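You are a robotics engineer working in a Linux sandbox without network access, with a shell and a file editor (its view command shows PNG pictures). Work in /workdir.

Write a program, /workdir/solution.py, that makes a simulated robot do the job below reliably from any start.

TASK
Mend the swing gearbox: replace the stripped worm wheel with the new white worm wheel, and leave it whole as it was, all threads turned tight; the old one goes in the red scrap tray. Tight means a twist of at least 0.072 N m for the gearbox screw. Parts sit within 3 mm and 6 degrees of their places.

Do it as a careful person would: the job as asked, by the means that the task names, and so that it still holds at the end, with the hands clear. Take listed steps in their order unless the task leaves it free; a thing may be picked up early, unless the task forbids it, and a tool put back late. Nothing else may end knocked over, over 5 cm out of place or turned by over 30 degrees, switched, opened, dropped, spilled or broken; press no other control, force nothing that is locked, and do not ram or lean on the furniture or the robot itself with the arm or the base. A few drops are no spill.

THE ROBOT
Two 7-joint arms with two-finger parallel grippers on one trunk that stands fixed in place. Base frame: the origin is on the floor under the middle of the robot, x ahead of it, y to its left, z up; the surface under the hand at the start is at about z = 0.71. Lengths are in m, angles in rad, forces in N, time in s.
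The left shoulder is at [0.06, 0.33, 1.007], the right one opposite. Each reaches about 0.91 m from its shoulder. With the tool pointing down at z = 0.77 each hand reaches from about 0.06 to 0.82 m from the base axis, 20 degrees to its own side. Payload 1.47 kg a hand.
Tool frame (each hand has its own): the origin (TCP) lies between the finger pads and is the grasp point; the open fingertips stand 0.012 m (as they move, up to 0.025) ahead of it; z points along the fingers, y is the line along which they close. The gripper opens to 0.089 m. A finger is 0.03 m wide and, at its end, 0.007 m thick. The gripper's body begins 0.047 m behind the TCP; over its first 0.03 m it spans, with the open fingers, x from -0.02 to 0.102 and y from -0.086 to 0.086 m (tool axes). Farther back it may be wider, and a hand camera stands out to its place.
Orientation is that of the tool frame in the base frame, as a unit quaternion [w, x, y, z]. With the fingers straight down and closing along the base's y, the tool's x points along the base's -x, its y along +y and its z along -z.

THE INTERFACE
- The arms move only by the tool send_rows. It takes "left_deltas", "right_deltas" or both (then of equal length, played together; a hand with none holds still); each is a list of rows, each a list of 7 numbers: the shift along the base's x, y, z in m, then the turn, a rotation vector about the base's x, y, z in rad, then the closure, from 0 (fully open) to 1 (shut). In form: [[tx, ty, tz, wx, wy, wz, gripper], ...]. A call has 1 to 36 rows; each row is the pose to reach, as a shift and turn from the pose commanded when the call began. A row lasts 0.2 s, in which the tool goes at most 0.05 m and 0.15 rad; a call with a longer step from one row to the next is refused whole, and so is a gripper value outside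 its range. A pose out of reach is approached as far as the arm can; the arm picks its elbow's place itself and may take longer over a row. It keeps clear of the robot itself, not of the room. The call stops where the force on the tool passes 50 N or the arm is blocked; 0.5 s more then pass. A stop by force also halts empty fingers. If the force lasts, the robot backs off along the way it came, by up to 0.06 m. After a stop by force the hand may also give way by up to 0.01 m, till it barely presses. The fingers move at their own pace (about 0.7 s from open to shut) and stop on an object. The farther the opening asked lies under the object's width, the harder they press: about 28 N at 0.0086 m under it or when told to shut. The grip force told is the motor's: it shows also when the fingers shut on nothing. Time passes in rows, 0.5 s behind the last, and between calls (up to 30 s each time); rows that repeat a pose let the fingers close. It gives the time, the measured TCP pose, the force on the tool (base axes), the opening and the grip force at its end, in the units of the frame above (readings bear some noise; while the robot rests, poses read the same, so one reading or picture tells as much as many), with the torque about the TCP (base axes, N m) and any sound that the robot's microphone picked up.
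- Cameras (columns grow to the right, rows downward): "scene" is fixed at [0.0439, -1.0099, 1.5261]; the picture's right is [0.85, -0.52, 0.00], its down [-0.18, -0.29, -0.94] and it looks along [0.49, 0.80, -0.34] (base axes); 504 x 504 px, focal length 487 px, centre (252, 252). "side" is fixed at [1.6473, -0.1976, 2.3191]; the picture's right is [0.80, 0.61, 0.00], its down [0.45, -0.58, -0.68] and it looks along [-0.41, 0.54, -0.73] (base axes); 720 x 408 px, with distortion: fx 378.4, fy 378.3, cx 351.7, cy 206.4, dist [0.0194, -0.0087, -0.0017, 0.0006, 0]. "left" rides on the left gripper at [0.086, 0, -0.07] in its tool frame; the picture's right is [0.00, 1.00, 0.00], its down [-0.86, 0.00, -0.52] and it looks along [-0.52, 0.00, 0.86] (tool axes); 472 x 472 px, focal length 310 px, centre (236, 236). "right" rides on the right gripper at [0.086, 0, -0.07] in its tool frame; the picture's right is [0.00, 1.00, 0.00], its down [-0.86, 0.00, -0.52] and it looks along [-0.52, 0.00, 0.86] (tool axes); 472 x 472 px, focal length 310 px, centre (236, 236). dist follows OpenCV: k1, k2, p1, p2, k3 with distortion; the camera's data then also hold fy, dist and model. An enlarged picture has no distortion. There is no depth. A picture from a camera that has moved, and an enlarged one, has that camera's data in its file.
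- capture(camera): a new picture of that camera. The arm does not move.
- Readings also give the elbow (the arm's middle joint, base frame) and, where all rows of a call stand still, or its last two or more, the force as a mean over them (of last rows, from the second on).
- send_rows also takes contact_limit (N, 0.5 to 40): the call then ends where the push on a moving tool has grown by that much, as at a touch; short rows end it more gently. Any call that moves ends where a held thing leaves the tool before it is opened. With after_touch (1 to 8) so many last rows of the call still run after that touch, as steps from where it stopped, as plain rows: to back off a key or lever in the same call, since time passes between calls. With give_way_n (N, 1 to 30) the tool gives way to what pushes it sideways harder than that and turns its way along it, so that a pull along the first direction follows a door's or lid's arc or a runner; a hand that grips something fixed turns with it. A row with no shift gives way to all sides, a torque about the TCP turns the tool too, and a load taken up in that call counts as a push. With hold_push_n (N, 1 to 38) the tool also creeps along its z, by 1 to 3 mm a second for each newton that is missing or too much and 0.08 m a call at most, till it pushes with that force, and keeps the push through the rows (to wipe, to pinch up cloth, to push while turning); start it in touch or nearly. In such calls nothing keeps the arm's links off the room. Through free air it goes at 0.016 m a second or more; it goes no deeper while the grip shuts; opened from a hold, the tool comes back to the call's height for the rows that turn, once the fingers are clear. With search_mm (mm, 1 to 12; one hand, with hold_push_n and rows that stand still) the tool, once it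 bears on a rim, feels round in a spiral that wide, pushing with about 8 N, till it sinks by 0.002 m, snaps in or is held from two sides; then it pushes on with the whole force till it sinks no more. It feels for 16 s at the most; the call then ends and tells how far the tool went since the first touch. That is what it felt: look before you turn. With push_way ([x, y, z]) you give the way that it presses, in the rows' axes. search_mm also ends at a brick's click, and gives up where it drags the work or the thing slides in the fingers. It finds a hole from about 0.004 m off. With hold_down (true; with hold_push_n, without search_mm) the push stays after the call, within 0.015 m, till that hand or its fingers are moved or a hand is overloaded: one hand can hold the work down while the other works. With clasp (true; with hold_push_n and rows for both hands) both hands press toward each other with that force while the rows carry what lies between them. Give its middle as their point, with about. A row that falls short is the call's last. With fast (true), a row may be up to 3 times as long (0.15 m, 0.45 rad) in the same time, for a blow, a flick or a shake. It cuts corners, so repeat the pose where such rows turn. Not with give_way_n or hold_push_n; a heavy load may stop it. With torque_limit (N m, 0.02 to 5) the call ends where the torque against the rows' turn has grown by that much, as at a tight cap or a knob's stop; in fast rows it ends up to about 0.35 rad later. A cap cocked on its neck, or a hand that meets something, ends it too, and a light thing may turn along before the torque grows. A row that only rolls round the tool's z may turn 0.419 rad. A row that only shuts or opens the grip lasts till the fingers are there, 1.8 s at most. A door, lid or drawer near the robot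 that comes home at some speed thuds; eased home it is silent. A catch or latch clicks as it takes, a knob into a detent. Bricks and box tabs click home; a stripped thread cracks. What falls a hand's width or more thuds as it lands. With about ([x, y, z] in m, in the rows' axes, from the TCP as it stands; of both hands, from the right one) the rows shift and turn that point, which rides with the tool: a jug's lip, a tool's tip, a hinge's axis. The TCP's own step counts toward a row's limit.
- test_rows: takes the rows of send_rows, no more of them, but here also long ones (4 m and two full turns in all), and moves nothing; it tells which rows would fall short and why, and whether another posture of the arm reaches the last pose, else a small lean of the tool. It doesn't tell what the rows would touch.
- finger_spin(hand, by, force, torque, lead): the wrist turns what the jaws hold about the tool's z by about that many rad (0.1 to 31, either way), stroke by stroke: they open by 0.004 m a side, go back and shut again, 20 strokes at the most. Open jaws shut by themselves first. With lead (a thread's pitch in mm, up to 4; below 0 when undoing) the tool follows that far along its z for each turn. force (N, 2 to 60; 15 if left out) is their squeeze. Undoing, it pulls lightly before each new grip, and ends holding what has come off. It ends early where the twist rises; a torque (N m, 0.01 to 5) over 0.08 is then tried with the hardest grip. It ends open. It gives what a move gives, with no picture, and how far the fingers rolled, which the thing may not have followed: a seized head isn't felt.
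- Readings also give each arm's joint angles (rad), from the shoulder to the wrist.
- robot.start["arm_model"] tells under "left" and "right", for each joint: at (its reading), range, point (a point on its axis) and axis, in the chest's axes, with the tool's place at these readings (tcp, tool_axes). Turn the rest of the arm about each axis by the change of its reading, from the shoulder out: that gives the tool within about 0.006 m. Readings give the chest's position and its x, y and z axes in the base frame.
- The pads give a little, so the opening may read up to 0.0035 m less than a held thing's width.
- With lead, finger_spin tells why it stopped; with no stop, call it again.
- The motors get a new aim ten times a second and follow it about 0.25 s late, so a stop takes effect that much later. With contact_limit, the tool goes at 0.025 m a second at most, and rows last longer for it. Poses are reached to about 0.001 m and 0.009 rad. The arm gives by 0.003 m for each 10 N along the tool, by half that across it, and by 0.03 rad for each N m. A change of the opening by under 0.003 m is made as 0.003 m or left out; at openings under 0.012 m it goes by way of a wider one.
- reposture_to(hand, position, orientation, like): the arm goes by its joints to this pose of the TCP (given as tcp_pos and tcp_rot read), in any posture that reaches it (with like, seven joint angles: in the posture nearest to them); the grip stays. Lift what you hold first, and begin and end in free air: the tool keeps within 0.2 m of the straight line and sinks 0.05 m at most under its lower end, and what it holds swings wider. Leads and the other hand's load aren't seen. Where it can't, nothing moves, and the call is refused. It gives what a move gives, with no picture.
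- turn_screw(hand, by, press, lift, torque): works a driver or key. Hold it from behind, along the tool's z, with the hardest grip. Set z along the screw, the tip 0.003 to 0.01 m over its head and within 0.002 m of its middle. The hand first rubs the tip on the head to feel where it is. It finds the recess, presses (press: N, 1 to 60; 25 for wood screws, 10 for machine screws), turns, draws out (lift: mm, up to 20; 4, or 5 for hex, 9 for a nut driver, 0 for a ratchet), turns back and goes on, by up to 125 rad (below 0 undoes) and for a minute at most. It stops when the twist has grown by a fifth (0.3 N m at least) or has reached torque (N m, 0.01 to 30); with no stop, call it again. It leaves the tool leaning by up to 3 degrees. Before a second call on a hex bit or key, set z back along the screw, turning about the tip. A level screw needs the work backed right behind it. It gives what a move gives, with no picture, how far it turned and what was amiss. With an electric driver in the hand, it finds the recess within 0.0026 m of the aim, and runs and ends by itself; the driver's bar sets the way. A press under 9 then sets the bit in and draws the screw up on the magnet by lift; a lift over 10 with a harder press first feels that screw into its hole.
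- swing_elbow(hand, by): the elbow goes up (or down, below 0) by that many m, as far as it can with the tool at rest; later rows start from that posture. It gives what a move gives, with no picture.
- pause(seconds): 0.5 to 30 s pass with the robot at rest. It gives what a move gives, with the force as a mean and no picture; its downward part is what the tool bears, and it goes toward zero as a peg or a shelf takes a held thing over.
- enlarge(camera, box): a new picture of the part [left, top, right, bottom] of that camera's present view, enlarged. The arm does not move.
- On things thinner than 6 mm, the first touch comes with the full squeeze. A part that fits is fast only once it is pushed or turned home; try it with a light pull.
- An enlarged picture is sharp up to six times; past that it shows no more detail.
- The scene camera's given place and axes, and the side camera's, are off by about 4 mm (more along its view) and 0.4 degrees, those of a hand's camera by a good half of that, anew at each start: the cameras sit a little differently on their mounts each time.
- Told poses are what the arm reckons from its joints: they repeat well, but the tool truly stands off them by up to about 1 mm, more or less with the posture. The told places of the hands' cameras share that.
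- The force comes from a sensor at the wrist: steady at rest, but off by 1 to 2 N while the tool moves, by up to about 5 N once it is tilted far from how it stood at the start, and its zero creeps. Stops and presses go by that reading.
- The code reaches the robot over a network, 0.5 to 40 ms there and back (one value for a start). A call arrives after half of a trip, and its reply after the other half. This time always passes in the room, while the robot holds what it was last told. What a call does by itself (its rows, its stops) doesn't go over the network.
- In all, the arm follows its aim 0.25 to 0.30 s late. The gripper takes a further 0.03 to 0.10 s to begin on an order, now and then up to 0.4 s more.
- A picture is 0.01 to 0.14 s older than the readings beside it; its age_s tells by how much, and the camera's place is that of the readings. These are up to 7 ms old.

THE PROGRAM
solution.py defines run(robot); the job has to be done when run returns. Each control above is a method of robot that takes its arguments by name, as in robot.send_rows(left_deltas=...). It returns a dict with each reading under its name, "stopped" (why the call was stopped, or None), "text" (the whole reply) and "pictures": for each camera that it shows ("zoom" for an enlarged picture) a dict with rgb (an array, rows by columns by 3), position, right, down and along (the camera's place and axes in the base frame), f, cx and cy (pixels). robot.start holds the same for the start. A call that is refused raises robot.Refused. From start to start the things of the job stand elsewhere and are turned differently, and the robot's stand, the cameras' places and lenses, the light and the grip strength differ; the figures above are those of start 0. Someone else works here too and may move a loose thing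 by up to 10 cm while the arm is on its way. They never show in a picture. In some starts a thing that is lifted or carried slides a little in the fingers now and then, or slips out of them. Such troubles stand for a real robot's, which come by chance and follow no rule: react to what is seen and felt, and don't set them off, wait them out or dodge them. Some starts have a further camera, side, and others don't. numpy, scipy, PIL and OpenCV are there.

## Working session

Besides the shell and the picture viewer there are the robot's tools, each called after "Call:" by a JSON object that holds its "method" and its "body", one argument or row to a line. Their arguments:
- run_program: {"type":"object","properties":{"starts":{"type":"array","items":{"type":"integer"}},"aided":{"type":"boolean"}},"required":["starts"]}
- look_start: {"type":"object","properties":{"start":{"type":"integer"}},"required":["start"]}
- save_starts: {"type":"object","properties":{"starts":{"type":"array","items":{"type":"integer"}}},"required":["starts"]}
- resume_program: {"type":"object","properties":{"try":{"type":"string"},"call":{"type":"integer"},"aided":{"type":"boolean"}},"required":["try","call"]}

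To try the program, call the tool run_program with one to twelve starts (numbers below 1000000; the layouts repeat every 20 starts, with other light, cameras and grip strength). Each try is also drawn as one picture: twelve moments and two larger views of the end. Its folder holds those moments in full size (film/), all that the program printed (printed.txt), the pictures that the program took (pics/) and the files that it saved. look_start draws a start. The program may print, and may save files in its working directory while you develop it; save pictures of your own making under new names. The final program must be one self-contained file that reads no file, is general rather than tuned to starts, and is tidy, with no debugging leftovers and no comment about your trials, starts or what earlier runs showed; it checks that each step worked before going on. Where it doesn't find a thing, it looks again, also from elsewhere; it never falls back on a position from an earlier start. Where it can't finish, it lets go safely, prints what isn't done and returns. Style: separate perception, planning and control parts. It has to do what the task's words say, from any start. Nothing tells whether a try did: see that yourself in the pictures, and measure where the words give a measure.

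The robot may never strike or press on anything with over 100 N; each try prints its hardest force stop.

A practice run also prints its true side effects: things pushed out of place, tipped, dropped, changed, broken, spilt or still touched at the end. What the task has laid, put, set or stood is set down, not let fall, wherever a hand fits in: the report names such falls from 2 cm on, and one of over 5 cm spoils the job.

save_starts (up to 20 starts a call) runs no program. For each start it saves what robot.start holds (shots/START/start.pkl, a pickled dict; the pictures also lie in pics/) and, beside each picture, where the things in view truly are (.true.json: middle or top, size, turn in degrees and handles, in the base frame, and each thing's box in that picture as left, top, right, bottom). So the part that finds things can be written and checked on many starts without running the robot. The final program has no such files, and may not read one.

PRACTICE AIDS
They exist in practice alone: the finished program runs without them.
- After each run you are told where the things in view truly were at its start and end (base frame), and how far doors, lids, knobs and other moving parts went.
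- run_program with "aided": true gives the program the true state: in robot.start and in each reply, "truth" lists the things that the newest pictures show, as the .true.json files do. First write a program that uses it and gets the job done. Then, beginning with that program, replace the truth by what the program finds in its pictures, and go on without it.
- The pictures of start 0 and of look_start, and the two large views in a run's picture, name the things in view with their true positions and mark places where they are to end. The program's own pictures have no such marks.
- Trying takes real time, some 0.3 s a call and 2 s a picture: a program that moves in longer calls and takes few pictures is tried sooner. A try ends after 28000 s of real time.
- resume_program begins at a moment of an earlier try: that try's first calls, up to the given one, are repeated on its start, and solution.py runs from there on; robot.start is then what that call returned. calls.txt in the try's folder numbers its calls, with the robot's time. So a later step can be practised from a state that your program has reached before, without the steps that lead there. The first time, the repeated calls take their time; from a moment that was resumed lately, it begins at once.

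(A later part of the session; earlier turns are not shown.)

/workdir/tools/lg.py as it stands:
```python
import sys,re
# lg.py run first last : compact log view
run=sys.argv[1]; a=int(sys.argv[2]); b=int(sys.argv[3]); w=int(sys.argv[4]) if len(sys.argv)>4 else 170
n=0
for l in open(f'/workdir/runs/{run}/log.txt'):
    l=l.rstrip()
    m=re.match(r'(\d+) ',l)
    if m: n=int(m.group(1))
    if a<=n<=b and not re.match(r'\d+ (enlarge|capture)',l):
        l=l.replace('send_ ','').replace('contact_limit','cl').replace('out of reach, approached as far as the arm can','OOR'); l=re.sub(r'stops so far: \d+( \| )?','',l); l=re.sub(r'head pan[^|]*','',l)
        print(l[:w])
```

Call:
{"method": "run_program", "body": {
  "starts": [312,313,314,315,316,317,318,319,300,301,302,303],
  "aided": true
}}

```text
start 312: the program ran to its end; ended at 1393 s after 632 calls; force stops 0; side effects: none; picture: runs/049_start312/film.png
truly, at the start (base frame, m): pedestal fan motor middle [0.61, -0.054, 0.766], turned -92.0 degrees; white worm wheel middle [0.667, -0.273, 0.736], turned 34.0 degrees; black gearbox cover middle [0.608, -0.104, 0.788], turned -93.0 degrees; gearbox screw middle [0.578, -0.073, 0.773], turned -92.0 degrees; gearbox screw middle [0.575, -0.133, 0.773], turned -92.0 degrees; gearbox screw middle [0.637, -0.136, 0.773], turned -92.0 degrees; cream pull knob middle [0.608, -0.104, 0.823], turned -92.0 degrees; gear scrap top [0.622, 0.143, 0.714], turned -85.0 degrees; blue screwdriver middle [0.562, -0.295, 0.733], turned -90.0 degrees; gear board middle [0.61, -0.296, 0.721], turned -90.0 degrees; red scrap tray middle [0.622, 0.143, 0.722], turned -85.0 degrees
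truly, at the end (base frame, m): pedestal fan motor middle [0.61, -0.055, 0.766], turned -92.0 degrees; white worm wheel middle [0.608, -0.104, 0.772], turned -24.0 degrees; black gearbox cover middle [0.607, -0.105, 0.788], turned -92.0 degrees; gearbox screw middle [0.578, -0.073, 0.773], turned -170.0 degrees; gearbox screw middle [0.576, -0.133, 0.773], turned -73.0 degrees; gearbox screw middle [0.637, -0.136, 0.773], turned -141.0 degrees; cream pull knob middle [0.608, -0.105, 0.823], turned -92.0 degrees; stripped worm wheel middle [0.622, 0.139, 0.732], turned -73.0 degrees; gear scrap top [0.622, 0.143, 0.714], turned -85.0 degrees; blue screwdriver middle [0.562, -0.295, 0.733], turned -91.0 degrees; gear board middle [0.609, -0.296, 0.721], turned -91.0 degrees
truly, parts that move: red side cutters handle turns from 0 (shut) to 38 (open) degrees: -0 at the start, -0 to -0 on the way, -0 at the end
The gearbox is mended.
calls 632 cpu 23

start 313: the program ran to its end; ended at 1571 s after 750 calls; force stops 0; side effects: none; picture: runs/049_start313/film.png
truly, at the start (base frame, m): pedestal fan motor middle [0.446, 0.047, 0.766], turned -75.0 degrees; white worm wheel middle [0.572, -0.187, 0.737], turned -165.0 degrees; black gearbox cover middle [0.459, -0.002, 0.788], turned -75.0 degrees; gearbox screw middle [0.421, 0.019, 0.773], turned -75.0 degrees; gearbox screw middle [0.437, -0.038, 0.773], turned -75.0 degrees; gearbox screw middle [0.497, -0.023, 0.773], turned -75.0 degrees; cream pull knob middle [0.459, -0.002, 0.823], turned -75.0 degrees; gear scrap top [0.515, 0.23, 0.714], turned -90.0 degrees; red scrap tray middle [0.515, 0.23, 0.722], turned -90.0 degrees; blue screwdriver middle [0.467, -0.19, 0.733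], turned -90.0 degrees; gear board middle [0.515, -0.19, 0.721], turned -90.0 degrees; copper wire middle [0.63, 0.483, 0.718]; gearbox leaflet middle [0.706, 0.052, 0.844], turned -90.0 degrees
truly, at the end (base frame, m): pedestal fan motor middle [0.446, 0.045, 0.766], turned -75.0 degrees; white worm wheel middle [0.458, -0.003, 0.772], turned 152.0 degrees; black gearbox cover middle [0.458, -0.003, 0.788], turned -75.0 degrees; gearbox screw middle [0.421, 0.018, 0.773], turned -140.0 degrees; gearbox screw middle [0.436, -0.04, 0.773], turned -38.0 degrees; gearbox screw middle [0.496, -0.024, 0.773], turned -40.0 degrees; cream pull knob middle [0.458, -0.003, 0.823], turned -107.0 degrees; gear scrap top [0.515, 0.23, 0.714], turned -90.0 degrees; blue screwdriver middle [0.467, -0.189, 0.733], turned -90.0 degrees; red scrap tray middle [0.515, 0.23, 0.722], turned -90.0 degrees; gear board middle [0.515, -0.19, 0.721], turned -90.0 degrees
truly, parts that move: red side cutters handle turns from 0 (shut) to 38 (open) degrees: -0 at the start, -0 to -0 on the way, -0 at the end
call 206 take_out>park>inspect_rack>sight>travel: what the right hand held has slipped from it
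call 676 mount_knob>mount>fetch>pick_up>grasp>grip>stay[knob]: the fingers did not find the knob
The gearbox is mended.
calls 750 cpu 46

start 314: the program ran to its end; ended at 1376 s after 639 calls; force stops 0; side effects: none; picture: runs/049_start314/film.png
truly, at the start (base frame, m): pedestal fan motor middle [0.465, -0.094, 0.766], turned -92.0 degrees; white worm wheel middle [0.574, -0.318, 0.736], turned 109.0 degrees; black gearbox cover middle [0.464, -0.144, 0.788], turned -92.0 degrees; gearbox screw middle [0.434, -0.113, 0.773], turned -92.0 degrees; gearbox screw middle [0.432, -0.173, 0.773], turned -92.0 degrees; gearbox screw middle [0.494, -0.175, 0.773], turned -92.0 degrees; cream pull knob middle [0.464, -0.144, 0.823], turned -92.0 degrees; gear scrap top [0.515, 0.109, 0.714], turned -95.0 degrees; red scrap tray middle [0.515, 0.109, 0.722], turned -95.0 degrees; blue screwdriver middle [0.467, -0.34, 0.733], turned -90.0 degrees; gearbox leaflet middle [0.706, -0.098, 0.844], turned -90.0 degrees; gear board middle [0.515, -0.34, 0.721], turned -90.0 degrees; copper wire middle [0.63, 0.333, 0.718]
truly, at the end (base frame, m): pedestal fan motor middle [0.465, -0.095, 0.766], turned -92.0 degrees; white worm wheel middle [0.463, -0.145, 0.772], turned 55.0 degrees; black gearbox cover middle [0.463, -0.145, 0.788], turned -92.0 degrees; gearbox screw middle [0.433, -0.113, 0.773], turned -173.0 degrees; gearbox screw middle [0.431, -0.173, 0.773], turned -60.0 degrees; gearbox screw middle [0.493, -0.176, 0.773], turned -150.0 degrees; cream pull knob middle [0.463, -0.145, 0.823], turned -91.0 degrees; stripped worm wheel middle [0.518, 0.109, 0.732], turned -78.0 degrees; gear scrap top [0.515, 0.109, 0.714],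 turned -95.0 degrees; blue screwdriver middle [0.467, -0.34, 0.733], turned -91.0 degrees; gear board middle [0.515, -0.34, 0.721], turned -90.0 degrees; wire spool middle [0.35, 0.794, 0.785], turned -90.0 degrees; copper wire middle [0.63, 0.333, 0.718]
truly, parts that move: red side cutters handle turns from 0 (shut) to 38 (open) degrees: -0 at the start, -0 to -0 on the way, -0 at the end
The gearbox is mended.
calls 639 cpu 23

start 315: the program ran to its end; ended at 965 s after 499 calls; force stops 0; side effects: none; picture: runs/049_start315/film.png
truly, at the start (base frame, m): pedestal fan motor middle [0.534, 0.001, 0.766], turned -92.0 degrees; white worm wheel middle [0.62, -0.164, 0.736], turned -34.0 degrees; black gearbox cover middle [0.532, -0.049, 0.788], turned -92.0 degrees; gearbox screw middle [0.502, -0.018, 0.773], turned -92.0 degrees; gearbox screw middle [0.501, -0.078, 0.773], turned -92.0 degrees; gearbox screw middle [0.563, -0.08, 0.773], turned -92.0 degrees; cream pull knob middle [0.532, -0.049, 0.823], turned -92.0 degrees; gear scrap top [0.571, 0.191, 0.714], turned -93.0 degrees; blue screwdriver middle [0.517, -0.24, 0.733], turned -90.0 degrees; gear board middle [0.565, -0.24, 0.721], turned -90.0 degrees; gearbox leaflet middle [0.756, 0.002, 0.844], turned -90.0 degrees; red scrap tray middle [0.571, 0.191, 0.722], turned -93.0 degrees; copper wire middle [0.68, 0.433, 0.718]
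truly, at the end (base frame, m): pedestal fan motor middle [0.533, 0.001, 0.766], turned -92.0 degrees; white worm wheel middle [0.423, 0.145, 0.723], turned 1.0 degrees; black gearbox cover middle [0.389, -0.049, 0.725], turned -93.0 degrees; cream pull knob middle [0.364, -0.157, 0.723], turned -91.0 degrees; gear scrap top [0.571, 0.191, 0.714], turned -93.0 degrees; blue screwdriver middle [0.517, -0.24, 0.733], turned -90.0 degrees; gear board middle [0.565, -0.24, 0.721], turned -90.0 degrees
truly, parts that move: red side cutters handle turns from 0 (shut) to 38 (open) degrees: -0 at the start, -0 to -0 on the way, -0 at the end
call 294 mount>put_on>inspect>sight_gearbox>sight>travel[white wheel]: what the right hand held has slipped from it
call 330 mount>fetch>pick_up>stand_up>turn_over>lean_heading>rest[white wheel]: it found no way there; nothing moved
call 336 let_go>park>lay>lean_over>travel[white wheel]: what the right hand held has slipped from it
call 371 mount>fetch>pick_up>stand_up>turn_over>lean_heading>rest[white wheel]: it found no way there; nothing moved
call 406 mount>fetch>pick_up>stand_up>turn_over>lean_heading>rest[white wheel]: it found no way there; nothing moved
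call 441 mount>fetch>pick_up>stand_up>turn_over>lean_heading>rest[white wheel]: it found no way there; nothing moved
call 476 mount>fetch>pick_up>stand_up>turn_over>lean_heading>rest[white wheel]: it found no way there; nothing moved
Not done: put in the new wheel; put in the collar; put on the cover; put in screw 1; put in screw 2; put in screw 3; run down screw 1; run down screw 2; run down screw 3; turn the screws tight; press on the knob; see that the screwdriver is back in its cradle.
calls 499 cpu 29

start 316: the program ran to its end; ended at 1426 s after 676 calls; force stops 0; side effects: none; picture: runs/049_start316/film.png
truly, at the start (base frame, m): pedestal fan motor middle [0.57, -0.002, 0.766], turned -84.0 degrees; white worm wheel middle [0.661, -0.153, 0.736], turned 6.0 degrees; black gearbox cover middle [0.576, -0.052, 0.788], turned -84.0 degrees; gearbox screw middle [0.542, -0.026, 0.773], turned -84.0 degrees; gearbox screw middle [0.548, -0.085, 0.773], turned -84.0 degrees; gearbox screw middle [0.61, -0.079, 0.773], turned -84.0 degrees; cream pull knob middle [0.576, -0.052, 0.823], turned -84.0 degrees; gear scrap top [0.619, 0.181, 0.714], turned -88.0 degrees; red scrap tray middle [0.619, 0.181, 0.722], turned -88.0 degrees; blue screwdriver middle [0.567, -0.24, 0.733], turned -90.0 degrees; copper wire middle [0.73, 0.433, 0.718]; gearbox leaflet middle [0.806, 0.002, 0.844], turned -90.0 degrees; gear board middle [0.615, -0.24, 0.721], turned -90.0 degrees
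truly, at the end (base frame, m): pedestal fan motor middle [0.57, -0.002, 0.766], turned -84.0 degrees; white worm wheel middle [0.576, -0.052, 0.772], turned -54.0 degrees; black gearbox cover middle [0.576, -0.052, 0.788], turned -83.0 degrees; gearbox screw middle [0.542, -0.026, 0.773], turned -148.0 degrees; gearbox screw middle [0.548, -0.085, 0.773], turned -41.0 degrees; gearbox screw middle [0.61, -0.078, 0.773], turned -145.0 degrees; cream pull knob middle [0.576, -0.052, 0.823], turned -83.0 degrees; stripped worm wheel middle [0.622, 0.18, 0.732], turned -53.0 degrees; gear scrap top [0.619, 0.181, 0.714], turned -88.0 degrees; blue screwdriver middle [0.567, -0.24, 0.733], turned -91.0 degrees; gear board middle [0.614, -0.24, 0.721], turned -90.0 degrees
truly, parts that move: red side cutters handle turns from 0 (shut) to 38 (open) degrees: -0 at the start, -0 to -0 on the way, -0 at the end
The gearbox is mended.
calls 676 cpu 22

start 317: the program ran to its end; ended at 1655 s after 789 calls; force stops 0; side effects: none; picture: runs/049_start317/film.png
truly, at the start (base frame, m): pedestal fan motor middle [0.395, 0.012, 0.766], turned -73.0 degrees; white worm wheel middle [0.595, -0.282, 0.736], turned 104.0 degrees; black gearbox cover middle [0.41, -0.036, 0.788], turned -73.0 degrees; gearbox screw middle [0.371, -0.016, 0.773], turned -73.0 degrees; gearbox screw middle [0.389, -0.074, 0.773], turned -73.0 degrees; gearbox screw middle [0.448, -0.055, 0.773], turned -73.0 degrees; cream pull knob middle [0.41, -0.036, 0.823], turned -73.0 degrees; gear scrap top [0.568, 0.102, 0.714], turned -83.0 degrees; blue screwdriver middle [0.517, -0.29, 0.733], turned -90.0 degrees; red scrap tray middle [0.568, 0.102, 0.722],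 turned -83.0 degrees; gear board middle [0.565, -0.29, 0.721], turned -90.0 degrees; copper wire middle [0.68, 0.383, 0.718]; gearbox leaflet middle [0.756, -0.048, 0.844], turned -90.0 degrees
truly, at the end (base frame, m): pedestal fan motor middle [0.394, 0.009, 0.766], turned -73.0 degrees; black gearbox cover middle [0.408, -0.039, 0.788], turned -72.0 degrees; gearbox screw middle [0.37, -0.019, 0.773], turned -157.0 degrees; gearbox screw middle [0.388, -0.076, 0.773], turned -39.0 degrees; gearbox screw middle [0.447, -0.058, 0.773], turned -120.0 degrees; cream pull knob middle [0.409, -0.039, 0.823], turned -83.0 degrees; stripped worm wheel middle [0.572, 0.101, 0.732], turned -58.0 degrees; gear scrap top [0.574, 0.109, 0.714], turned -83.0 degrees; blue screwdriver middle [0.514, -0.29, 0.733], turned -91.0 degrees; gear board middle [0.564, -0.29, 0.721], turned -90.0 degrees
truly, parts that move: red side cutters handle turns from 0 (shut) to 38 (open) degrees: -0 at the start, -0 to -0 on the way, -0 at the end
call 535 tighten>tighten>aim_at>measure_tip>carry_tip>bring_tip: what the right hand held has slipped from it
call 573 tighten>fetch>lift>rise: what the right hand held has slipped from it
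call 595 tighten>fetch>hand_to_left: what the right hand held has slipped from it
call 620 tighten>fetch>tidy>lift>grip>stay: the fingers did not find the screwdriver
The gearbox is mended.
calls 789 cpu 29

start 318: the program ran to its end; ended at 1425 s after 694 calls; force stops 0; side effects: none; picture: runs/049_start318/film.png
truly, at the start (base frame, m): pedestal fan motor middle [0.385, -0.004, 0.766], turned -136.0 degrees; white worm wheel middle [0.587, -0.253, 0.736], turned -60.0 degrees; black gearbox cover middle [0.349, -0.039, 0.788], turned -136.0 degrees; gearbox screw middle [0.349, 0.004, 0.773], turned -136.0 degrees; gearbox screw middle [0.349, -0.082, 0.773], turned -136.0 degrees; cream pull knob middle [0.349, -0.039, 0.823], turned -136.0 degrees; gear scrap top [0.519, 0.212, 0.714], turned -79.0 degrees; blue screwdriver middle [0.462, -0.246, 0.733], turned -88.0 degrees; gear board middle [0.51, -0.244, 0.721], turned -88.0 degrees; red scrap tray middle [0.519, 0.212, 0.722], turned -79.0 degrees; gearbox leaflet middle [0.706, 0.002, 0.844], turned -90.0 degrees; copper wire middle [0.63, 0.433, 0.718]
truly, at the end (base frame, m): pedestal fan motor middle [0.384, -0.004, 0.766], turned -136.0 degrees; white worm wheel middle [0.348, -0.039, 0.772], turned -164.0 degrees; black gearbox cover middle [0.348, -0.039, 0.788], turned -136.0 degrees; gearbox screw middle [0.348, 0.004, 0.773], turned -85.0 degrees; gearbox screw middle [0.305, -0.038, 0.773], turned 180.0 degrees; gearbox screw middle [0.348, -0.083, 0.773], turned -94.0 degrees; cream pull knob middle [0.348, -0.039, 0.823], turned -136.0 degrees; stripped worm wheel middle [0.517, 0.211, 0.732], turned -110.0 degrees; gear scrap top [0.519, 0.212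, 0.714], turned -79.0 degrees; blue screwdriver middle [0.464, -0.247, 0.733], turned -88.0 degrees; gear board middle [0.51, -0.244, 0.721], turned -88.0 degrees; copper wire middle [0.63, 0.433, 0.718]; red scrap tray middle [0.519, 0.212, 0.722], turned -79.0 degrees
truly, parts that move: red side cutters handle turns from 0 (shut) to 38 (open) degrees: -0 at the start, -0 to -0 on the way, -0 at the end
The gearbox is mended.
calls 694 cpu 28

start 319: the program ran to its end; ended at 1412 s after 655 calls; force stops 0; side effects: none; picture: runs/049_start319/film.png
truly, at the start (base frame, m): pedestal fan motor middle [0.468, -0.002, 0.766], turned -98.0 degrees; white worm wheel middle [0.579, -0.221, 0.736], turned 12.0 degrees; black gearbox cover middle [0.461, -0.051, 0.788], turned -98.0 degrees; gearbox screw middle [0.434, -0.017, 0.773], turned -98.0 degrees; gearbox screw middle [0.426, -0.076, 0.773], turned -98.0 degrees; gearbox screw middle [0.487, -0.085, 0.773], turned -98.0 degrees; cream pull knob middle [0.461, -0.051, 0.823], turned -98.0 degrees; gear scrap top [0.518, 0.206, 0.714], turned -87.0 degrees; red scrap tray middle [0.518, 0.206, 0.722], turned -87.0 degrees; blue screwdriver middle [0.467, -0.24, 0.733], turned -90.0 degrees; gear board middle [0.515, -0.24, 0.721], turned -90.0 degrees; gearbox leaflet middle [0.706, 0.002, 0.844], turned -90.0 degrees
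truly, at the end (base frame, m): pedestal fan motor middle [0.468, -0.002, 0.766], turned -98.0 degrees; white worm wheel middle [0.461, -0.052, 0.772], turned -58.0 degrees; black gearbox cover middle [0.46, -0.052, 0.788], turned -99.0 degrees; gearbox screw middle [0.434, -0.018, 0.773], turned -13.0 degrees; gearbox screw middle [0.425, -0.077, 0.773], turned -95.0 degrees; gearbox screw middle [0.487, -0.086, 0.773], turned -179.0 degrees; cream pull knob middle [0.46, -0.052, 0.823], turned -97.0 degrees; stripped worm wheel middle [0.517, 0.207, 0.732], turned -75.0 degrees; gear scrap top [0.518, 0.206, 0.714], turned -87.0 degrees; blue screwdriver middle [0.467, -0.24, 0.733], turned -90.0 degrees; gear board middle [0.514, -0.24, 0.721], turned -90.0 degrees; copper wire middle [0.63, 0.433, 0.718]; red scrap tray middle [0.518, 0.206, 0.722], turned -87.0 degrees
truly, parts that move: red side cutters handle turns from 0 (shut) to 38 (open) degrees: -0 at the start, -0 to -0 on the way, -0 at the end
call 326 mount_cover>mount>fetch>pick_up>grasp>grip>stay[cover]: the fingers did not find the cover
The gearbox is mended.
calls 655 cpu 24

start 300: the program ran to its end; ended at 1403 s after 665 calls; force stops 0; side effects: none; picture: runs/049_start300/film.png
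truly, at the start (base frame, m): pedestal fan motor middle [0.497, -0.101, 0.766], turned -88.0 degrees; white worm wheel middle [0.536, -0.286, 0.736], turned 135.0 degrees; black gearbox cover middle [0.498, -0.151, 0.788], turned -88.0 degrees; gearbox screw middle [0.466, -0.122, 0.773], turned -88.0 degrees; gearbox screw middle [0.468, -0.182, 0.773], turned -88.0 degrees; gearbox screw middle [0.53, -0.18, 0.773], turned -88.0 degrees; cream pull knob middle [0.498, -0.151, 0.823], turned -88.0 degrees; gear scrap top [0.509, 0.087, 0.714], turned -80.0 degrees; blue screwdriver middle [0.467, -0.34, 0.733], turned -90.0 degrees; red scrap tray middle [0.509, 0.087, 0.722], turned -80.0 degrees; gear board middle [0.515, -0.34, 0.721], turned -90.0 degrees; gearbox leaflet middle [0.706, -0.098, 0.844], turned -90.0 degrees
truly, at the end (base frame, m): pedestal fan motor middle [0.495, -0.102, 0.766], turned -89.0 degrees; white worm wheel middle [0.495, -0.152, 0.772], turned -136.0 degrees; black gearbox cover middle [0.495, -0.152, 0.788], turned -89.0 degrees; gearbox screw middle [0.464, -0.122, 0.773], turned -153.0 degrees; gearbox screw middle [0.465, -0.182, 0.773], turned -56.0 degrees; gearbox screw middle [0.527, -0.181, 0.773], turned -143.0 degrees; cream pull knob middle [0.496, -0.152, 0.823], turned -88.0 degrees; stripped worm wheel middle [0.51, 0.087, 0.732], turned -78.0 degrees; gear scrap top [0.509, 0.087, 0.714], turned -80.0 degrees; blue screwdriver middle [0.466, -0.339, 0.733], turned -91.0 degrees; gear board middle [0.513, -0.34, 0.721], turned -90.0 degrees; wire spool middle [0.35, 0.794, 0.785], turned -90.0 degrees; copper wire middle [0.63, 0.333, 0.718]
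truly, parts that move: red side cutters handle turns from 0 (shut) to 38 (open) degrees: -0 at the start, -0 to -0 on the way, -0 at the end
call 44 remove>fetch>pick_up>grasp>grip>stay[white wheel]: the fingers did not find the white wheel
The gearbox is mended.
calls 665 cpu 30

start 301: the program ran to its end; ended at 1403 s after 656 calls; force stops 0; side effects: none; picture: runs/049_start301/film.png
truly, at the start (base frame, m): pedestal fan motor middle [0.665, 0.045, 0.766], turned -90.0 degrees; white worm wheel middle [0.717, -0.14, 0.736], turned 73.0 degrees; black gearbox cover middle [0.665, -0.005, 0.788], turned -90.0 degrees; gearbox screw middle [0.634, 0.025, 0.773], turned -90.0 degrees; gearbox screw middle [0.634, -0.035, 0.773], turned -90.0 degrees; gearbox screw middle [0.696, -0.035, 0.773], turned -90.0 degrees; cream pull knob middle [0.665, -0.005, 0.823], turned -90.0 degrees; gear scrap top [0.676, 0.24, 0.714], turned -76.0 degrees; blue screwdriver middle [0.612, -0.187, 0.733], turned -88.0 degrees; gear board middle [0.66, -0.186, 0.721], turned -88.0 degrees; red scrap tray middle [0.676, 0.24, 0.722], turned -76.0 degrees
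truly, at the end (base frame, m): pedestal fan motor middle [0.664, 0.044, 0.766], turned -90.0 degrees; white worm wheel middle [0.664, -0.006, 0.772], turned 8.0 degrees; black gearbox cover middle [0.663, -0.007, 0.788], turned -90.0 degrees; gearbox screw middle [0.632, 0.024, 0.773], turned -161.0 degrees; gearbox screw middle [0.632, -0.036, 0.773], turned -80.0 degrees; gearbox screw middle [0.694, -0.036, 0.773], turned -164.0 degrees; cream pull knob middle [0.663, -0.006, 0.823], turned -91.0 degrees; stripped worm wheel middle [0.676, 0.241, 0.732], turned -63.0 degrees; gear scrap top [0.676, 0.24, 0.714], turned -76.0 degrees
truly, parts that move: red side cutters handle turns from 0 (shut) to 38 (open) degrees: -0 at the start, -0 to -0 on the way, -0 at the end
The gearbox is mended.
calls 656 cpu 24

start 302: the program ran to its end; ended at 1614 s after 804 calls; force stops 0; side effects: none; picture: runs/049_start302/film.png
truly, at the start (base frame, m): pedestal fan motor middle [0.529, 0.009, 0.766], turned -91.0 degrees; white worm wheel middle [0.673, -0.203, 0.736], turned -73.0 degrees; black gearbox cover middle [0.528, -0.041, 0.788], turned -91.0 degrees; gearbox screw middle [0.498, -0.011, 0.773], turned -91.0 degrees; gearbox screw middle [0.497, -0.071, 0.773], turned -91.0 degrees; gearbox screw middle [0.559, -0.072, 0.773], turned -91.0 degrees; cream pull knob middle [0.528, -0.041, 0.823], turned -91.0 degrees; gear scrap top [0.621, 0.181, 0.714], turned -91.0 degrees; blue screwdriver middle [0.567, -0.24, 0.733], turned -90.0 degrees; red scrap tray middle [0.621, 0.181, 0.722], turned -91.0 degrees; gear board middle [0.615, -0.24, 0.721], turned -90.0 degrees
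truly, at the end (base frame, m): pedestal fan motor middle [0.528, 0.007, 0.766], turned -92.0 degrees; white worm wheel middle [0.526, -0.042, 0.772], turned -137.0 degrees; brass clutch collar middle [0.526, -0.042, 0.795], turned -91.0 degrees; black gearbox cover middle [0.525, -0.043, 0.788], turned -92.0 degrees; gearbox screw middle [0.496, -0.011, 0.773], turned -168.0 degrees; gearbox screw middle [0.494, -0.071, 0.773], turned 9.0 degrees; cream pull knob middle [0.369, -0.097, 0.723], turned -91.0 degrees; stripped worm wheel middle [0.624, 0.185, 0.726], turned -64.0 degrees; gear scrap top [0.621, 0.181, 0.714], turned -91.0 degrees; gear board middle [0.615, -0.241, 0.721], turned -89.0 degrees
truly, parts that move: red side cutters handle turns from 0 (shut) to 38 (open) degrees: -0 at the start, -0 to -0 on the way, -0 at the end
call 274 scrap>search_tray>search>travel[stripped wheel]: what the left hand held has slipped from it
call 490 run_down>spin>close_in>sight>inspect>sight_gearbox>sight: a screw is not in its hole
call 654 tighten>tighten>aim_at>measure_tip>bring_tip: what the right hand held has slipped from it
call 691 tighten>fetch>lift>rise: what the right hand held has slipped from it
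call 713 tighten>fetch>hand_to_left: what the right hand held has slipped from it
call 740 tighten>fetch>tidy>locate_driver>search_driver>search: the screwdriver is not to be seen
call 767 tighten>fetch>tidy>locate_driver>search_driver>search: the screwdriver is not to be seen
call 794 tighten>fetch>tidy>locate_driver>search_driver>search: the screwdriver is not to be seen
Not done: turn the screws tight; press on the knob; see that the screwdriver is back in its cradle.
calls 804 cpu 50

start 303: the program ran to its end; ended at 1435 s after 674 calls; force stops 0; side effects: none; picture: runs/049_start303/film.png
truly, at the start (base frame, m): pedestal fan motor middle [0.458, -0.098, 0.766], turned -83.0 degrees; white worm wheel middle [0.616, -0.312, 0.736], turned 158.0 degrees; black gearbox cover middle [0.464, -0.148, 0.788], turned -83.0 degrees; gearbox screw middle [0.43, -0.122, 0.773], turned -83.0 degrees; gearbox screw middle [0.437, -0.181, 0.773], turned -83.0 degrees; gearbox screw middle [0.499, -0.174, 0.773], turned -83.0 degrees; cream pull knob middle [0.464, -0.148, 0.823], turned -83.0 degrees; gear scrap top [0.612, 0.05, 0.714], turned -91.0 degrees; blue screwdriver middle [0.564, -0.341, 0.733], turned -90.0 degrees; red scrap tray middle [0.612, 0.05, 0.722], turned -91.0 degrees; gear board middle [0.612, -0.342, 0.721], turned -90.0 degrees; gearbox leaflet middle [0.806, -0.098, 0.844], turned -90.0 degrees
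truly, at the end (base frame, m): pedestal fan motor middle [0.457, -0.099, 0.766], turned -84.0 degrees; white worm wheel middle [0.463, -0.149, 0.772], turned 111.0 degrees; black gearbox cover middle [0.462, -0.149, 0.788], turned -84.0 degrees; gearbox screw middle [0.428, -0.123, 0.773], turned -138.0 degrees; gearbox screw middle [0.435, -0.182, 0.773], turned -53.0 degrees; gearbox screw middle [0.496, -0.176, 0.773], turned -131.0 degrees; cream pull knob middle [0.462, -0.149, 0.823], turned -83.0 degrees; stripped worm wheel middle [0.612, 0.051, 0.732], turned -105.0 degrees; gear scrap top [0.612, 0.05, 0.714], turned -91.0 degrees; blue screwdriver middle [0.564, -0.342, 0.733], turned -91.0 degrees; gear board middle [0.611, -0.341, 0.721], turned -90.0 degrees; wire spool middle [0.45, 0.794, 0.785], turned -90.0 degrees
call 271 scrap>fetch>pick_up>grasp>grip>stay[stripped wheel]: the fingers did not find the stripped wheel
The gearbox is mended.
calls 674 cpu 31
```

```bash
cd /workdir && python3 tools/lg.py 049_start302 645 730 190 | grep -v "find_driver None" | grep -v "truth screws" | grep -v "^>>" | grep -v " l 0.33 0.45" | head -110
```

```text
645 1372 r 0.4977 -0.0133 0.9559 h-1.434 F -2.4 -0.4 15.3 Tz 0.02 o 0.0335 J 0.6 0.0 2.04 n=5 hold_push_n=17
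646 1373 r 0.4978 -0.0117 0.9558 h-1.531 F -2.4 -0.7 16.6 Tz 0.19 o 0.0335 J 0.6 0.0 2.14 n=2
647 1374 r 0.4981 -0.0127 0.9556 h-1.625 F -2.1 -0.2 15.9 Tz 0.2 o 0.0335 J 0.7 0.0 2.23 n=2
648 1375 r 0.4988 -0.012 0.9555 h-1.591 F -2.2 0.3 15.9 Tz -0.02 o 0.0335 J 0.7 0.0 2.19 n=1
649 1376 r 0.4954 -0.0109 0.9624 h-1.588 F -0.1 0.6 -1.7 Tz 0.03 o 0.0335 J 0.7 0.0 2.22 n=1
## tighten True
650 1377 r 0.4961 -0.0103 1.0143 h-1.582 F 0.3 0.6 -2.3 Tz 0.02 o 0.0335 J 0.7 0.0 2.21 n=2
651 1382 r 0.6012 -0.2357 1.0139 h1.941 F 0.3 0.4 -1.7 Tz 0.03 o 0.0335 J 0.1 -0.0 -1.76 n=26
652 1384 r 0.602 -0.2352 0.9276 h1.939 F 0.2 0.5 -1.6 Tz 0.02 o 0.0335 J 0.1 -0.0 -1.75 n=4
653 1387 r 0.6015 -0.2352 0.8965 h1.939 F 0.4 0.5 -0.7 Tz 0.03 o 0.0335 J 0.1 -0.0 -1.74 n=14 cl=2 stopped in row 9 (right hand): touch
654 1388 r 0.594 -0.2161 0.9572 h1.939 F 0.3 0.5 -0.9 Tz 0.03 o 0.0 J 0.1 -0.0 -1.71 n=3 stopped in row 3 (right hand): the held thing left the tool; the commanded pose is now the measured o
## TROUBLE what the right hand held has slipped from it
## truth blue screwdriver [0.527, -0.164, 0.722] -29.0 135
657 1389 l 0.3302 0.4503 0.9999 h0.419 F 0.2 -0.8 0.4 Tz -0.03 o 0.0597 J -0.4 -0.0 0.01 n=3
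658 1390 r 0.594 -0.2161 0.9572 h1.939 F 0.2 0.6 -0.8 Tz 0.02 o 0.0 J 0.1 -0.0 -1.71 n=3
659 1391 l 0.3302 0.4503 0.9999 h0.419 F 0.2 -0.6 0.5 Tz -0.03 o 0.0597 J -0.4 -0.0 0.01 n=1
660 1392 l 0.3302 0.4503 0.9999 h0.419 F 0.3 -0.7 0.4 Tz -0.03 o 0.0597 J -0.4 -0.0 0.01 n=1
661 1393 repos l 0.3302 0.4503 0.9999 h0.419 F 0.2 -0.6 0.5 Tz -0.03 o 0.0597 J -0.4 -0.0 0.01
662 1393 r 0.594 -0.2161 0.9572 h1.939 F 0.4 0.4 -0.9 Tz 0.03 o 0.0 J 0.1 -0.0 -1.71 n=1
663 1397 r 0.3311 -0.4202 1.0005 h1.179 F 0.2 0.5 -0.8 Tz 0.03 o 0.0 J -0.2 -0.1 -1.42 n=9
664 1399 repos r 0.3311 -0.4199 1.0004 h-0.323 F 0.4 0.7 -1.0 Tz 0.03 o 0.0 J -0.3 -0.0 0.01
665 1403 r 0.5235 -0.0909 0.9145 h1.543 F 0.1 0.7 -0.7 Tz 0.03 o 0.0 J 0.3 -0.1 -1.03 n=14
## find_pattern [ 0.5258 -0.042 ] 1.5431 sc [1.12 1.12 1.15] off [0.2 0.1 0.1]
667 1408 r 0.5671 -0.1565 0.8796 h-1.569 F 0.2 0.4 -0.9 Tz 0.03 o 0.0519 J 0.4 0.1 1.86 n=12
668 1409 r 0.5683 -0.1569 0.8764 h-1.569 F 0.0 0.5 -0.9 Tz 0.03 o 0.0519 J 0.4 0.1 1.86 n=1 cl=8
## find_driver Driver(butt=([ 0.4361, -0.1189]), direction=-0.4660896197910137)
670 1411 r 0.4545 -0.1291 0.8791 h-0.462 F 0.2 0.9 -0.8 Tz 0.04 o 0.0519 J 0.4 -0.0 0.94 n=7
671 1412 r 0.4559 -0.1284 0.8767 h-0.464 F 0.2 0.3 -1.0 Tz 0.04 o 0.0519 J 0.4 -0.0 0.94 n=1 cl=8
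## find_driver Driver(butt=([ 0.4379, -0.1173]), direction=-0.4559618980041074)
673 1413 r 0.5171 -0.1559 0.8796 h-0.456 F 0.5 0.5 -0.7 Tz 0.04 o 0.0519 J 0.4 0.0 0.82 n=4
674 1417 r 0.5171 -0.1561 0.7883 h-0.456 F 0.3 0.6 -0.9 Tz 0.04 o 0.0519 J 0.4 0.0 0.82 n=3 cl=8
675 1422 r 0.5173 -0.1554 0.7405 h-0.456 F -0.4 0.7 0.9 Tz 0.03 o 0.0519 J 0.4 0.0 0.82 n=14 cl=4 stopped in row 12 (right hand): touch
676 1422 r 0.5168 -0.1566 0.7427 h-0.456 F 0.3 0.6 -0.8 Tz 0.03 o 0.0519 J 0.4 0.0 0.82 n=1
677 1424 r 0.5171 -0.1561 0.7439 h-0.458 F 0.7 0.2 0.7 Tz -0.05 o 0.0277 J 0.4 0.0 0.82 n=3
678 1425 r 0.5167 -0.1553 0.7833 h-0.456 F 0.2 0.7 -1.5 Tz 0.03 o 0.0277 J 0.4 0.0 0.82 n=5
679 1429 r 0.5665 -0.2231 0.8799 h-1.571 F 0.1 0.5 -1.5 Tz 0.03 o 0.0277 J 0.3 0.0 1.75 n=16
680 1434 r 0.5667 -0.2229 0.7808 h-1.571 F 0.2 0.5 -1.4 Tz 0.03 o 0.0277 J 0.3 0.1 1.72 n=3 cl=8
681 1437 r 0.5668 -0.2229 0.752 h-1.571 F 0.0 0.5 -0.4 Tz 0.04 o 0.0277 J 0.3 0.1 1.71 n=16 cl=3 stopped in row 9 (right hand): touch
682 1438 r 0.5668 -0.2229 0.752 h-1.571 F 0.3 0.7 -0.6 Tz 0.03 o 0.0515 J 0.3 0.1 1.71 n=3
683 1439 r 0.5656 -0.2232 0.9097 h-1.572 F 0.3 0.6 -0.9 Tz 0.03 o 0.0515 J 0.3 0.0 1.76 n=4
684 1441 r 0.5665 -0.1565 0.8794 h-1.571 F 0.4 0.6 -0.6 Tz 0.03 o 0.0515 J 0.4 0.0 1.88 n=4
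685 1442 r 0.5665 -0.1566 0.8762 h-1.571 F 0.4 0.4 -0.6 Tz 0.03 o 0.0515 J 0.4 0.0 1.88 n=1 cl=8
## truth blue screwdriver [0.564, -0.236, 0.728] -93.0 137
## find_driver Driver(butt=([ 0.5661, -0.1308]), direction=-1.565845741304942)
687 1443 r 0.5666 -0.1528 0.8798 h-1.571 F 0.2 0.8 -0.8 Tz 0.03 o 0.0515 J 0.4 0.0 1.88 n=3
688 1447 r 0.566 -0.1532 0.7877 h-1.571 F 0.1 0.5 -0.8 Tz 0.04 o 0.0515 J 0.4 0.1 1.87 n=3 cl=8
689 1451 r 0.5664 -0.1529 0.7464 h-1.562 F 0.3 0.6 -0.8 Tz 0.03 o 0.0515 J 0.4 0.1 1.85 n=14 cl=4
690 1453 r 0.5665 -0.1528 0.7466 h-1.562 F 0.3 0.5 -0.6 Tz 0.04 o 0.0335 J 0.4 0.1 1.85 n=3
691 1455 r 0.566 -0.1533 0.7864 h-1.562 F 0.3 0.6 -0.9 Tz 0.03 o 0.0 J 0.4 0.1 1.86 n=4 stopped in row 4 (right hand): the held thing left the tool; the commanded pose is now the measured on
## TROUBLE what the right hand held has slipped from it
## truth blue screwdriver [0.565, -0.232, 0.73] -94.0 101
695 1457 r 0.566 -0.1533 0.7864 h-1.562 F 0.4 0.6 -0.9 Tz 0.03 o 0.0 J 0.4 0.1 1.86 n=3
699 1461 r 0.5654 -0.1535 0.9095 h-1.562 F 0.0 0.7 -1.3 Tz 0.03 o 0.0 J 0.4 0.0 1.88 n=4
700 1463 r 0.3294 -0.42 0.9992 h-1.564 F 0.4 0.8 -0.7 Tz 0.04 o 0.0 J 0.1 -0.2 1.48 n=10
701 1466 repos r 0.3305 -0.4201 0.9998 h-0.319 F 0.5 0.6 -1.0 Tz 0.03 o 0.0 J -0.3 -0.0 0.0
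702 1469 r 0.5239 -0.0894 0.9147 h1.543 F 0.0 0.6 -1.1 Tz 0.02 o 0.0 J 0.3 -0.1 -1.02 n=14
## find_pattern [ 0.5256 -0.0423] 1.5431 sc [1.12 1.11 1.17] off [0.1 0.1 0.2]
704 1473 r 0.566 -0.1534 0.8798 h-1.568 F 0.3 0.5 -0.9 Tz 0.03 o 0.0519 J 0.5 0.0 1.87 n=11
705 1474 r 0.5662 -0.1527 0.8767 h-1.568 F 0.3 0.6 -0.8 Tz 0.03 o 0.0519 J 0.5 0.0 1.87 n=1 cl=8
## find_driver Driver(butt=([ 0.5689, -0.1266]), direction=-1.5784936604995259)
707 1475 r 0.5682 -0.1483 0.8797 h-1.576 F 0.1 0.5 -0.7 Tz 0.03 o 0.0519 J 0.5 0.1 1.88 n=3
708 1480 r 0.5689 -0.1482 0.7883 h-1.576 F 0.3 0.7 -0.7 Tz 0.03 o 0.0519 J 0.4 0.1 1.86 n=3 cl=8
709 1484 r 0.5689 -0.1484 0.7467 h-1.585 F 0.0 0.6 -1.0 Tz 0.03 o 0.0519 J 0.4 0.1 1.87 n=14 cl=4
710 1485 r 0.5687 -0.1485 0.7467 h-1.585 F 0.0 0.5 -0.6 Tz 0.02 o 0.0296 J 0.4 0.1 1.87 n=3
711 1486 r 0.5688 -0.1488 0.7861 h-1.582 F 0.3 0.7 -2.0 Tz 0.03 o 0.0296 J 0.5 0.1 1.87 n=4
712 1490 r 0.5405 -0.2454 0.9498 h-1.568 F 0.1 0.6 -2.0 Tz 0.03 o 0.0296 J 0.4 0.0 1.73 n=14
713 1493 r 0.5196 -0.1096 1.0693 h-1.571 F 0.9 1.6 -2.7 Tz 0.19 o 0.0 J 0.2 1.5 0.88 n=13 heard: thud | stopped in row 12 (right hand): the held thing left the tool; the commanded pose is no
## TROUBLE what the right hand held has slipped from it
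## truth blue screwdriver [0.54, -0.088, 0.787] -109.0 40
717 1495 r 0.5197 -0.1097 1.0693 h-1.601 F 1.0 1.3 -3.0 Tz 0.18 o 0.0 J 0.2 1.5 0.88 n=3
721 1498 r 0.5197 -0.1097 1.0693 h-1.601 F 0.9 1.2 -3.0 Tz 0.17 o 0.0 J 0.2 1.5 0.88 n=1
722 1501 r 0.3305 -0.4208 1.0001 h-1.571 F 0.6 0.2 -0.9 Tz 0.03 o 0.0 J -0.2 -0.1 1.31 n=11
723 1503 repos r 0.3304 -0.4197 1.0002 h-0.319 F 0.3 0.7 -1.0 Tz 0.03 o 0.0 J -0.3 -0.0 0.0
724 1506 r 0.5242 -0.0902 0.9146 h1.537 F 0.1 0.5 -1.0 Tz 0.04 o 0.0 J 0.3 -0.1 -1.02 n=14
## find_pattern [ 0.5259 -0.0422] 1.5416 sc [1.13 1.08 0.11] off [0. 0. 1.7]
726 1510 r 0.569 -0.1498 0.8799 h-1.582 F 0.1 0.6 -1.1 Tz 0.03 o 0.0519 J 0.5 0.1 1.89 n=11
727 1511 r 0.5681 -0.1484 0.8765 h-1.579 F 0.3 0.6 -1.1 Tz 0.03 o 0.0519 J 0.5 0.1 1.89 n=1 cl=8
729 1515 r 0.5284 -0.1266 1.0301 h2.861 F 0.3 0.5 -1.2 Tz 0.03 o 0.0519 J -0.0 -0.1 -2.41 n=16
```

```bash
cd /workdir && python3 tools/lg.py 049_start315 318 345 190 | grep -v "truth screws" | head -60
```

```text
## find_lying Lying(middle=([ 0.59 , -0.0786, 0.7252]), tilt=(1.8849555921538759), direction=(1.6448704008689705), score=0.5860029458999634)
>> mount>fetch>pick_up>stand_up>locate_fallen>search_fallen>search>recognise>examine>travel[white wheel]
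319 650 r 0.4026 0.0918 0.891 h-0.188 F -0.5 0.6 0.0 Tz -0.01 o 0.0 J 0.2 -0.4 1.32 n=14
>> mount>fetch>pick_up>stand_up>locate_fallen>search_fallen>search>recognise>examine[white wheel]
>> mount>fetch>pick_up>stand_up>locate_fallen>search_fallen>search>recognise>examine>travel[white wheel]
321 652 r 0.4705 0.0399 0.8917 h2.015 F -0.6 0.6 -0.3 Tz -0.01 o 0.0 J -0.2 -0.7 -0.84 n=10
>> mount>fetch>pick_up>stand_up>locate_fallen>search_fallen>search>recognise>examine[white wheel]
## find_lying Lying(middle=([0.4505, 0.085 , 0.7252]), tilt=(1.8849555921538759), direction=(5.585053606381854), score=1.6771968603134155)
>> mount>fetch>pick_up>stand_up>seize>travel[white wheel]
323 656 r 0.4456 0.0888 0.8797 h2.446 F -0.4 1.0 -0.3 Tz -0.01 o 0.0407 J -0.1 -0.8 -1.13 n=6
324 661 r 0.4458 0.0882 0.7637 h2.446 F -0.6 0.7 -0.1 Tz -0.01 o 0.0407 J 0.0 -0.9 -1.05 n=3 cl=8
>> mount>fetch>pick_up>stand_up>seize>touch[white wheel]
325 664 r 0.4462 0.0888 0.7441 h2.446 F -0.4 0.7 -0.2 Tz 0.0 o 0.0407 J 0.0 -1.0 -1.04 n=14 cl=2
>> mount>fetch>pick_up>stand_up>seize>grip>stay[white wheel]
326 666 r 0.4462 0.0887 0.7434 h2.446 F -0.3 0.6 -0.1 Tz 0.0 o 0.0284 J 0.0 -1.0 -1.04 n=3
>> mount>fetch>pick_up>stand_up>seize>rise[white wheel]
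327 667 r 0.4458 0.0886 0.7735 h2.444 F -0.2 0.7 0.0 Tz -0.01 o 0.0284 J 0.0 -0.9 -1.06 n=3
>> mount>fetch>pick_up>stand_up>turn_over>lean_heading>rest>rise[white wheel]
328 668 r 0.446 0.0885 0.9098 h2.444 F 0.1 0.4 -0.8 Tz -0.01 o 0.0284 J -0.1 -0.7 -1.16 n=4
>> mount>fetch>pick_up>stand_up>turn_over>lean_heading>rest[white wheel]
329 671 r 0.3299 -0.4203 0.9992 h1.179 F -0.2 0.7 0.1 Tz 0.0 o 0.0284 J -2.2 -0.7 -0.71 n=14
330 REFUSED reposture_to it found no way there; nothing moved
## TROUBLE it found no way there; nothing moved
>>
## truth white worm wheel [0.324, -0.433, 0.98] -11.0 109
>> let_go>stay
333 672 l 0.3301 0.4499 0.9998 h0.419 F 0.0 -0.2 0.2 Tz -0.01 o 0.0299 J -0.4 -0.0 0.02 n=3
334 674 r 0.3299 -0.4198 0.9996 h1.179 F -0.6 0.7 -0.1 Tz -0.01 o 0.0284 J -2.2 -0.7 -0.71 n=3
>> let_go>park>lay>lean_over>travel[white wheel]
335 680 r 0.423 0.1428 0.88 h1.528 F -0.5 0.7 0.0 Tz -0.01 o 0.0284 J -1.6 0.6 -0.96 n=32
336 684 r 0.4225 0.1429 0.8044 h1.528 F -0.4 0.6 -0.1 Tz 0.0 o 0.0 J -1.6 0.7 -1.0 n=3 cl=8 heard: thud | stopped in row 3 (right hand): the held thing left the tool; the commanded pose is n
## TROUBLE what the right hand held has slipped from it
>> let_go
## truth white worm wheel [0.432, 0.261, 0.724] -1.0 95
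## truth white worm wheel [0.432, 0.263, 0.723] 2.0 103
>> let_go>rest>rise
339 685 l 0.33 0.4501 0.9998 h0.419 F 0.1 -0.1 0.0 Tz -0.02 o 0.0299 J -0.4 -0.0 0.02 n=1
>> let_go>rest
340 686 l 0.33 0.4501 0.9998 h0.419 F 0.0 -0.2 0.0 Tz -0.02 o 0.0299 J -0.4 -0.0 0.02 n=1
341 686 repos l 0.33 0.4501 0.9998 h0.419 F 0.0 -0.1 0.1 Tz -0.01 o 0.0299 J -0.4 -0.0 0.02
>> let_go>rest>rise
342 687 r 0.4225 0.1431 0.9095 h1.528 F -0.4 0.7 -0.2 Tz -0.01 o 0.0 J -1.5 0.6 -0.94 n=3
>> let_go>rest
343 691 r 0.3298 -0.4208 1.0 h1.179 F -0.6 0.8 -0.2 Tz -0.02 o 0.0 J -2.2 -0.7 -0.69 n=15
344 695 repos r 0.3298 -0.4194 1.0002 h-0.319 F -0.6 0.7 -0.2 Tz -0.01 o 0.0 J -0.3 0.0 -0.01
345 696 repos r 0.33 -0.4195 1.0005 h-0.319 F -0.4 0.7 -0.2 Tz 0.0 o 0.0 J -0.3 -0.0 0.0
>> mount>fetch>pick_up>stand_up>locate_fallen>examine>travel[white wheel]
```

```bash
cd /workdir && cat tools/use.py tools/pics.py | head -70; grep -n "locate_driver$" -A1 runs/049_start312/log.txt | head
```

```text
import sys; sys.path.insert(0,'/workdir/tools')
from pics import *
for f in ('a_head','b_sight','c_plan'): exec(open(f'/workdir/src/{f}.py').read())
np.set_printoptions(precision=2,suppress=True,linewidth=170)
NAMES={'knob':'cream pull knob','cover':'black gearbox cover','collar':'brass clutch collar','stripped wheel':'stripped worm wheel','white wheel':'white worm wheel'}
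PARTS={p.name:p for p in (KNOB,COVER,COLLAR,OLD_WHEEL,NEW_WHEEL)}
def start(s): return pickle.load(open(f'/workdir/shots/{s}/start.pkl','rb'))
def V(q): return View(q,q['gains'],q['mount'])
import pickle,glob,cv2,numpy as np,os
def load(run,n):
    q=pickle.load(open(f'/workdir/runs/{run}/p{n:03d}.pkl','rb')); q['rgb']=cv2.imread(f'/workdir/runs/{run}/p{n:03d}.png')[:,:,::-1].copy(); q['n']=n; q['run']=run; return q
def labelled(run,test):
    for f in sorted(glob.glob(f'/workdir/runs/{run}/p*.pkl')):
        q=pickle.load(open(f,'rb'))
        if test(q['label']): yield load(run,int(os.path.basename(f)[1:-4]))
def T(q,name): return [t for t in (q['truth'] or []) if t['name']==name]
def sheet(out,ims,cols,size=None):
    if size: ims=[cv2.resize(i,(size,size),interpolation=cv2.INTER_AREA if i.shape[0]>size else cv2.INTER_CUBIC) for i in ims]
    ims=list(ims)
    while len(ims)%cols: ims.append(np.zeros_like(ims[0]))
    cv2.imwrite(out,np.vstack([np.hstack(ims[i:i+cols]) for i in range(0,len(ims),cols)])[:,:,::-1])
def tool(q):
    r,d,a=(np.array(q[k]) for k in('right','down','along'))
    x=-0.8563*d-0.5166*a; z=-0.5166*d+0.8563*a
    return np.array(q['position'])-0.086*x+0.07*z,np.stack([x,r,z],1)
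62:>> survey>survey>locate_driver
63-24 capture r 
--
1026:>> tighten>fetch>tidy>locate_driver
1027-482 capture r 
--
1317:>> tidy>locate_driver
1318-628 capture r 
```

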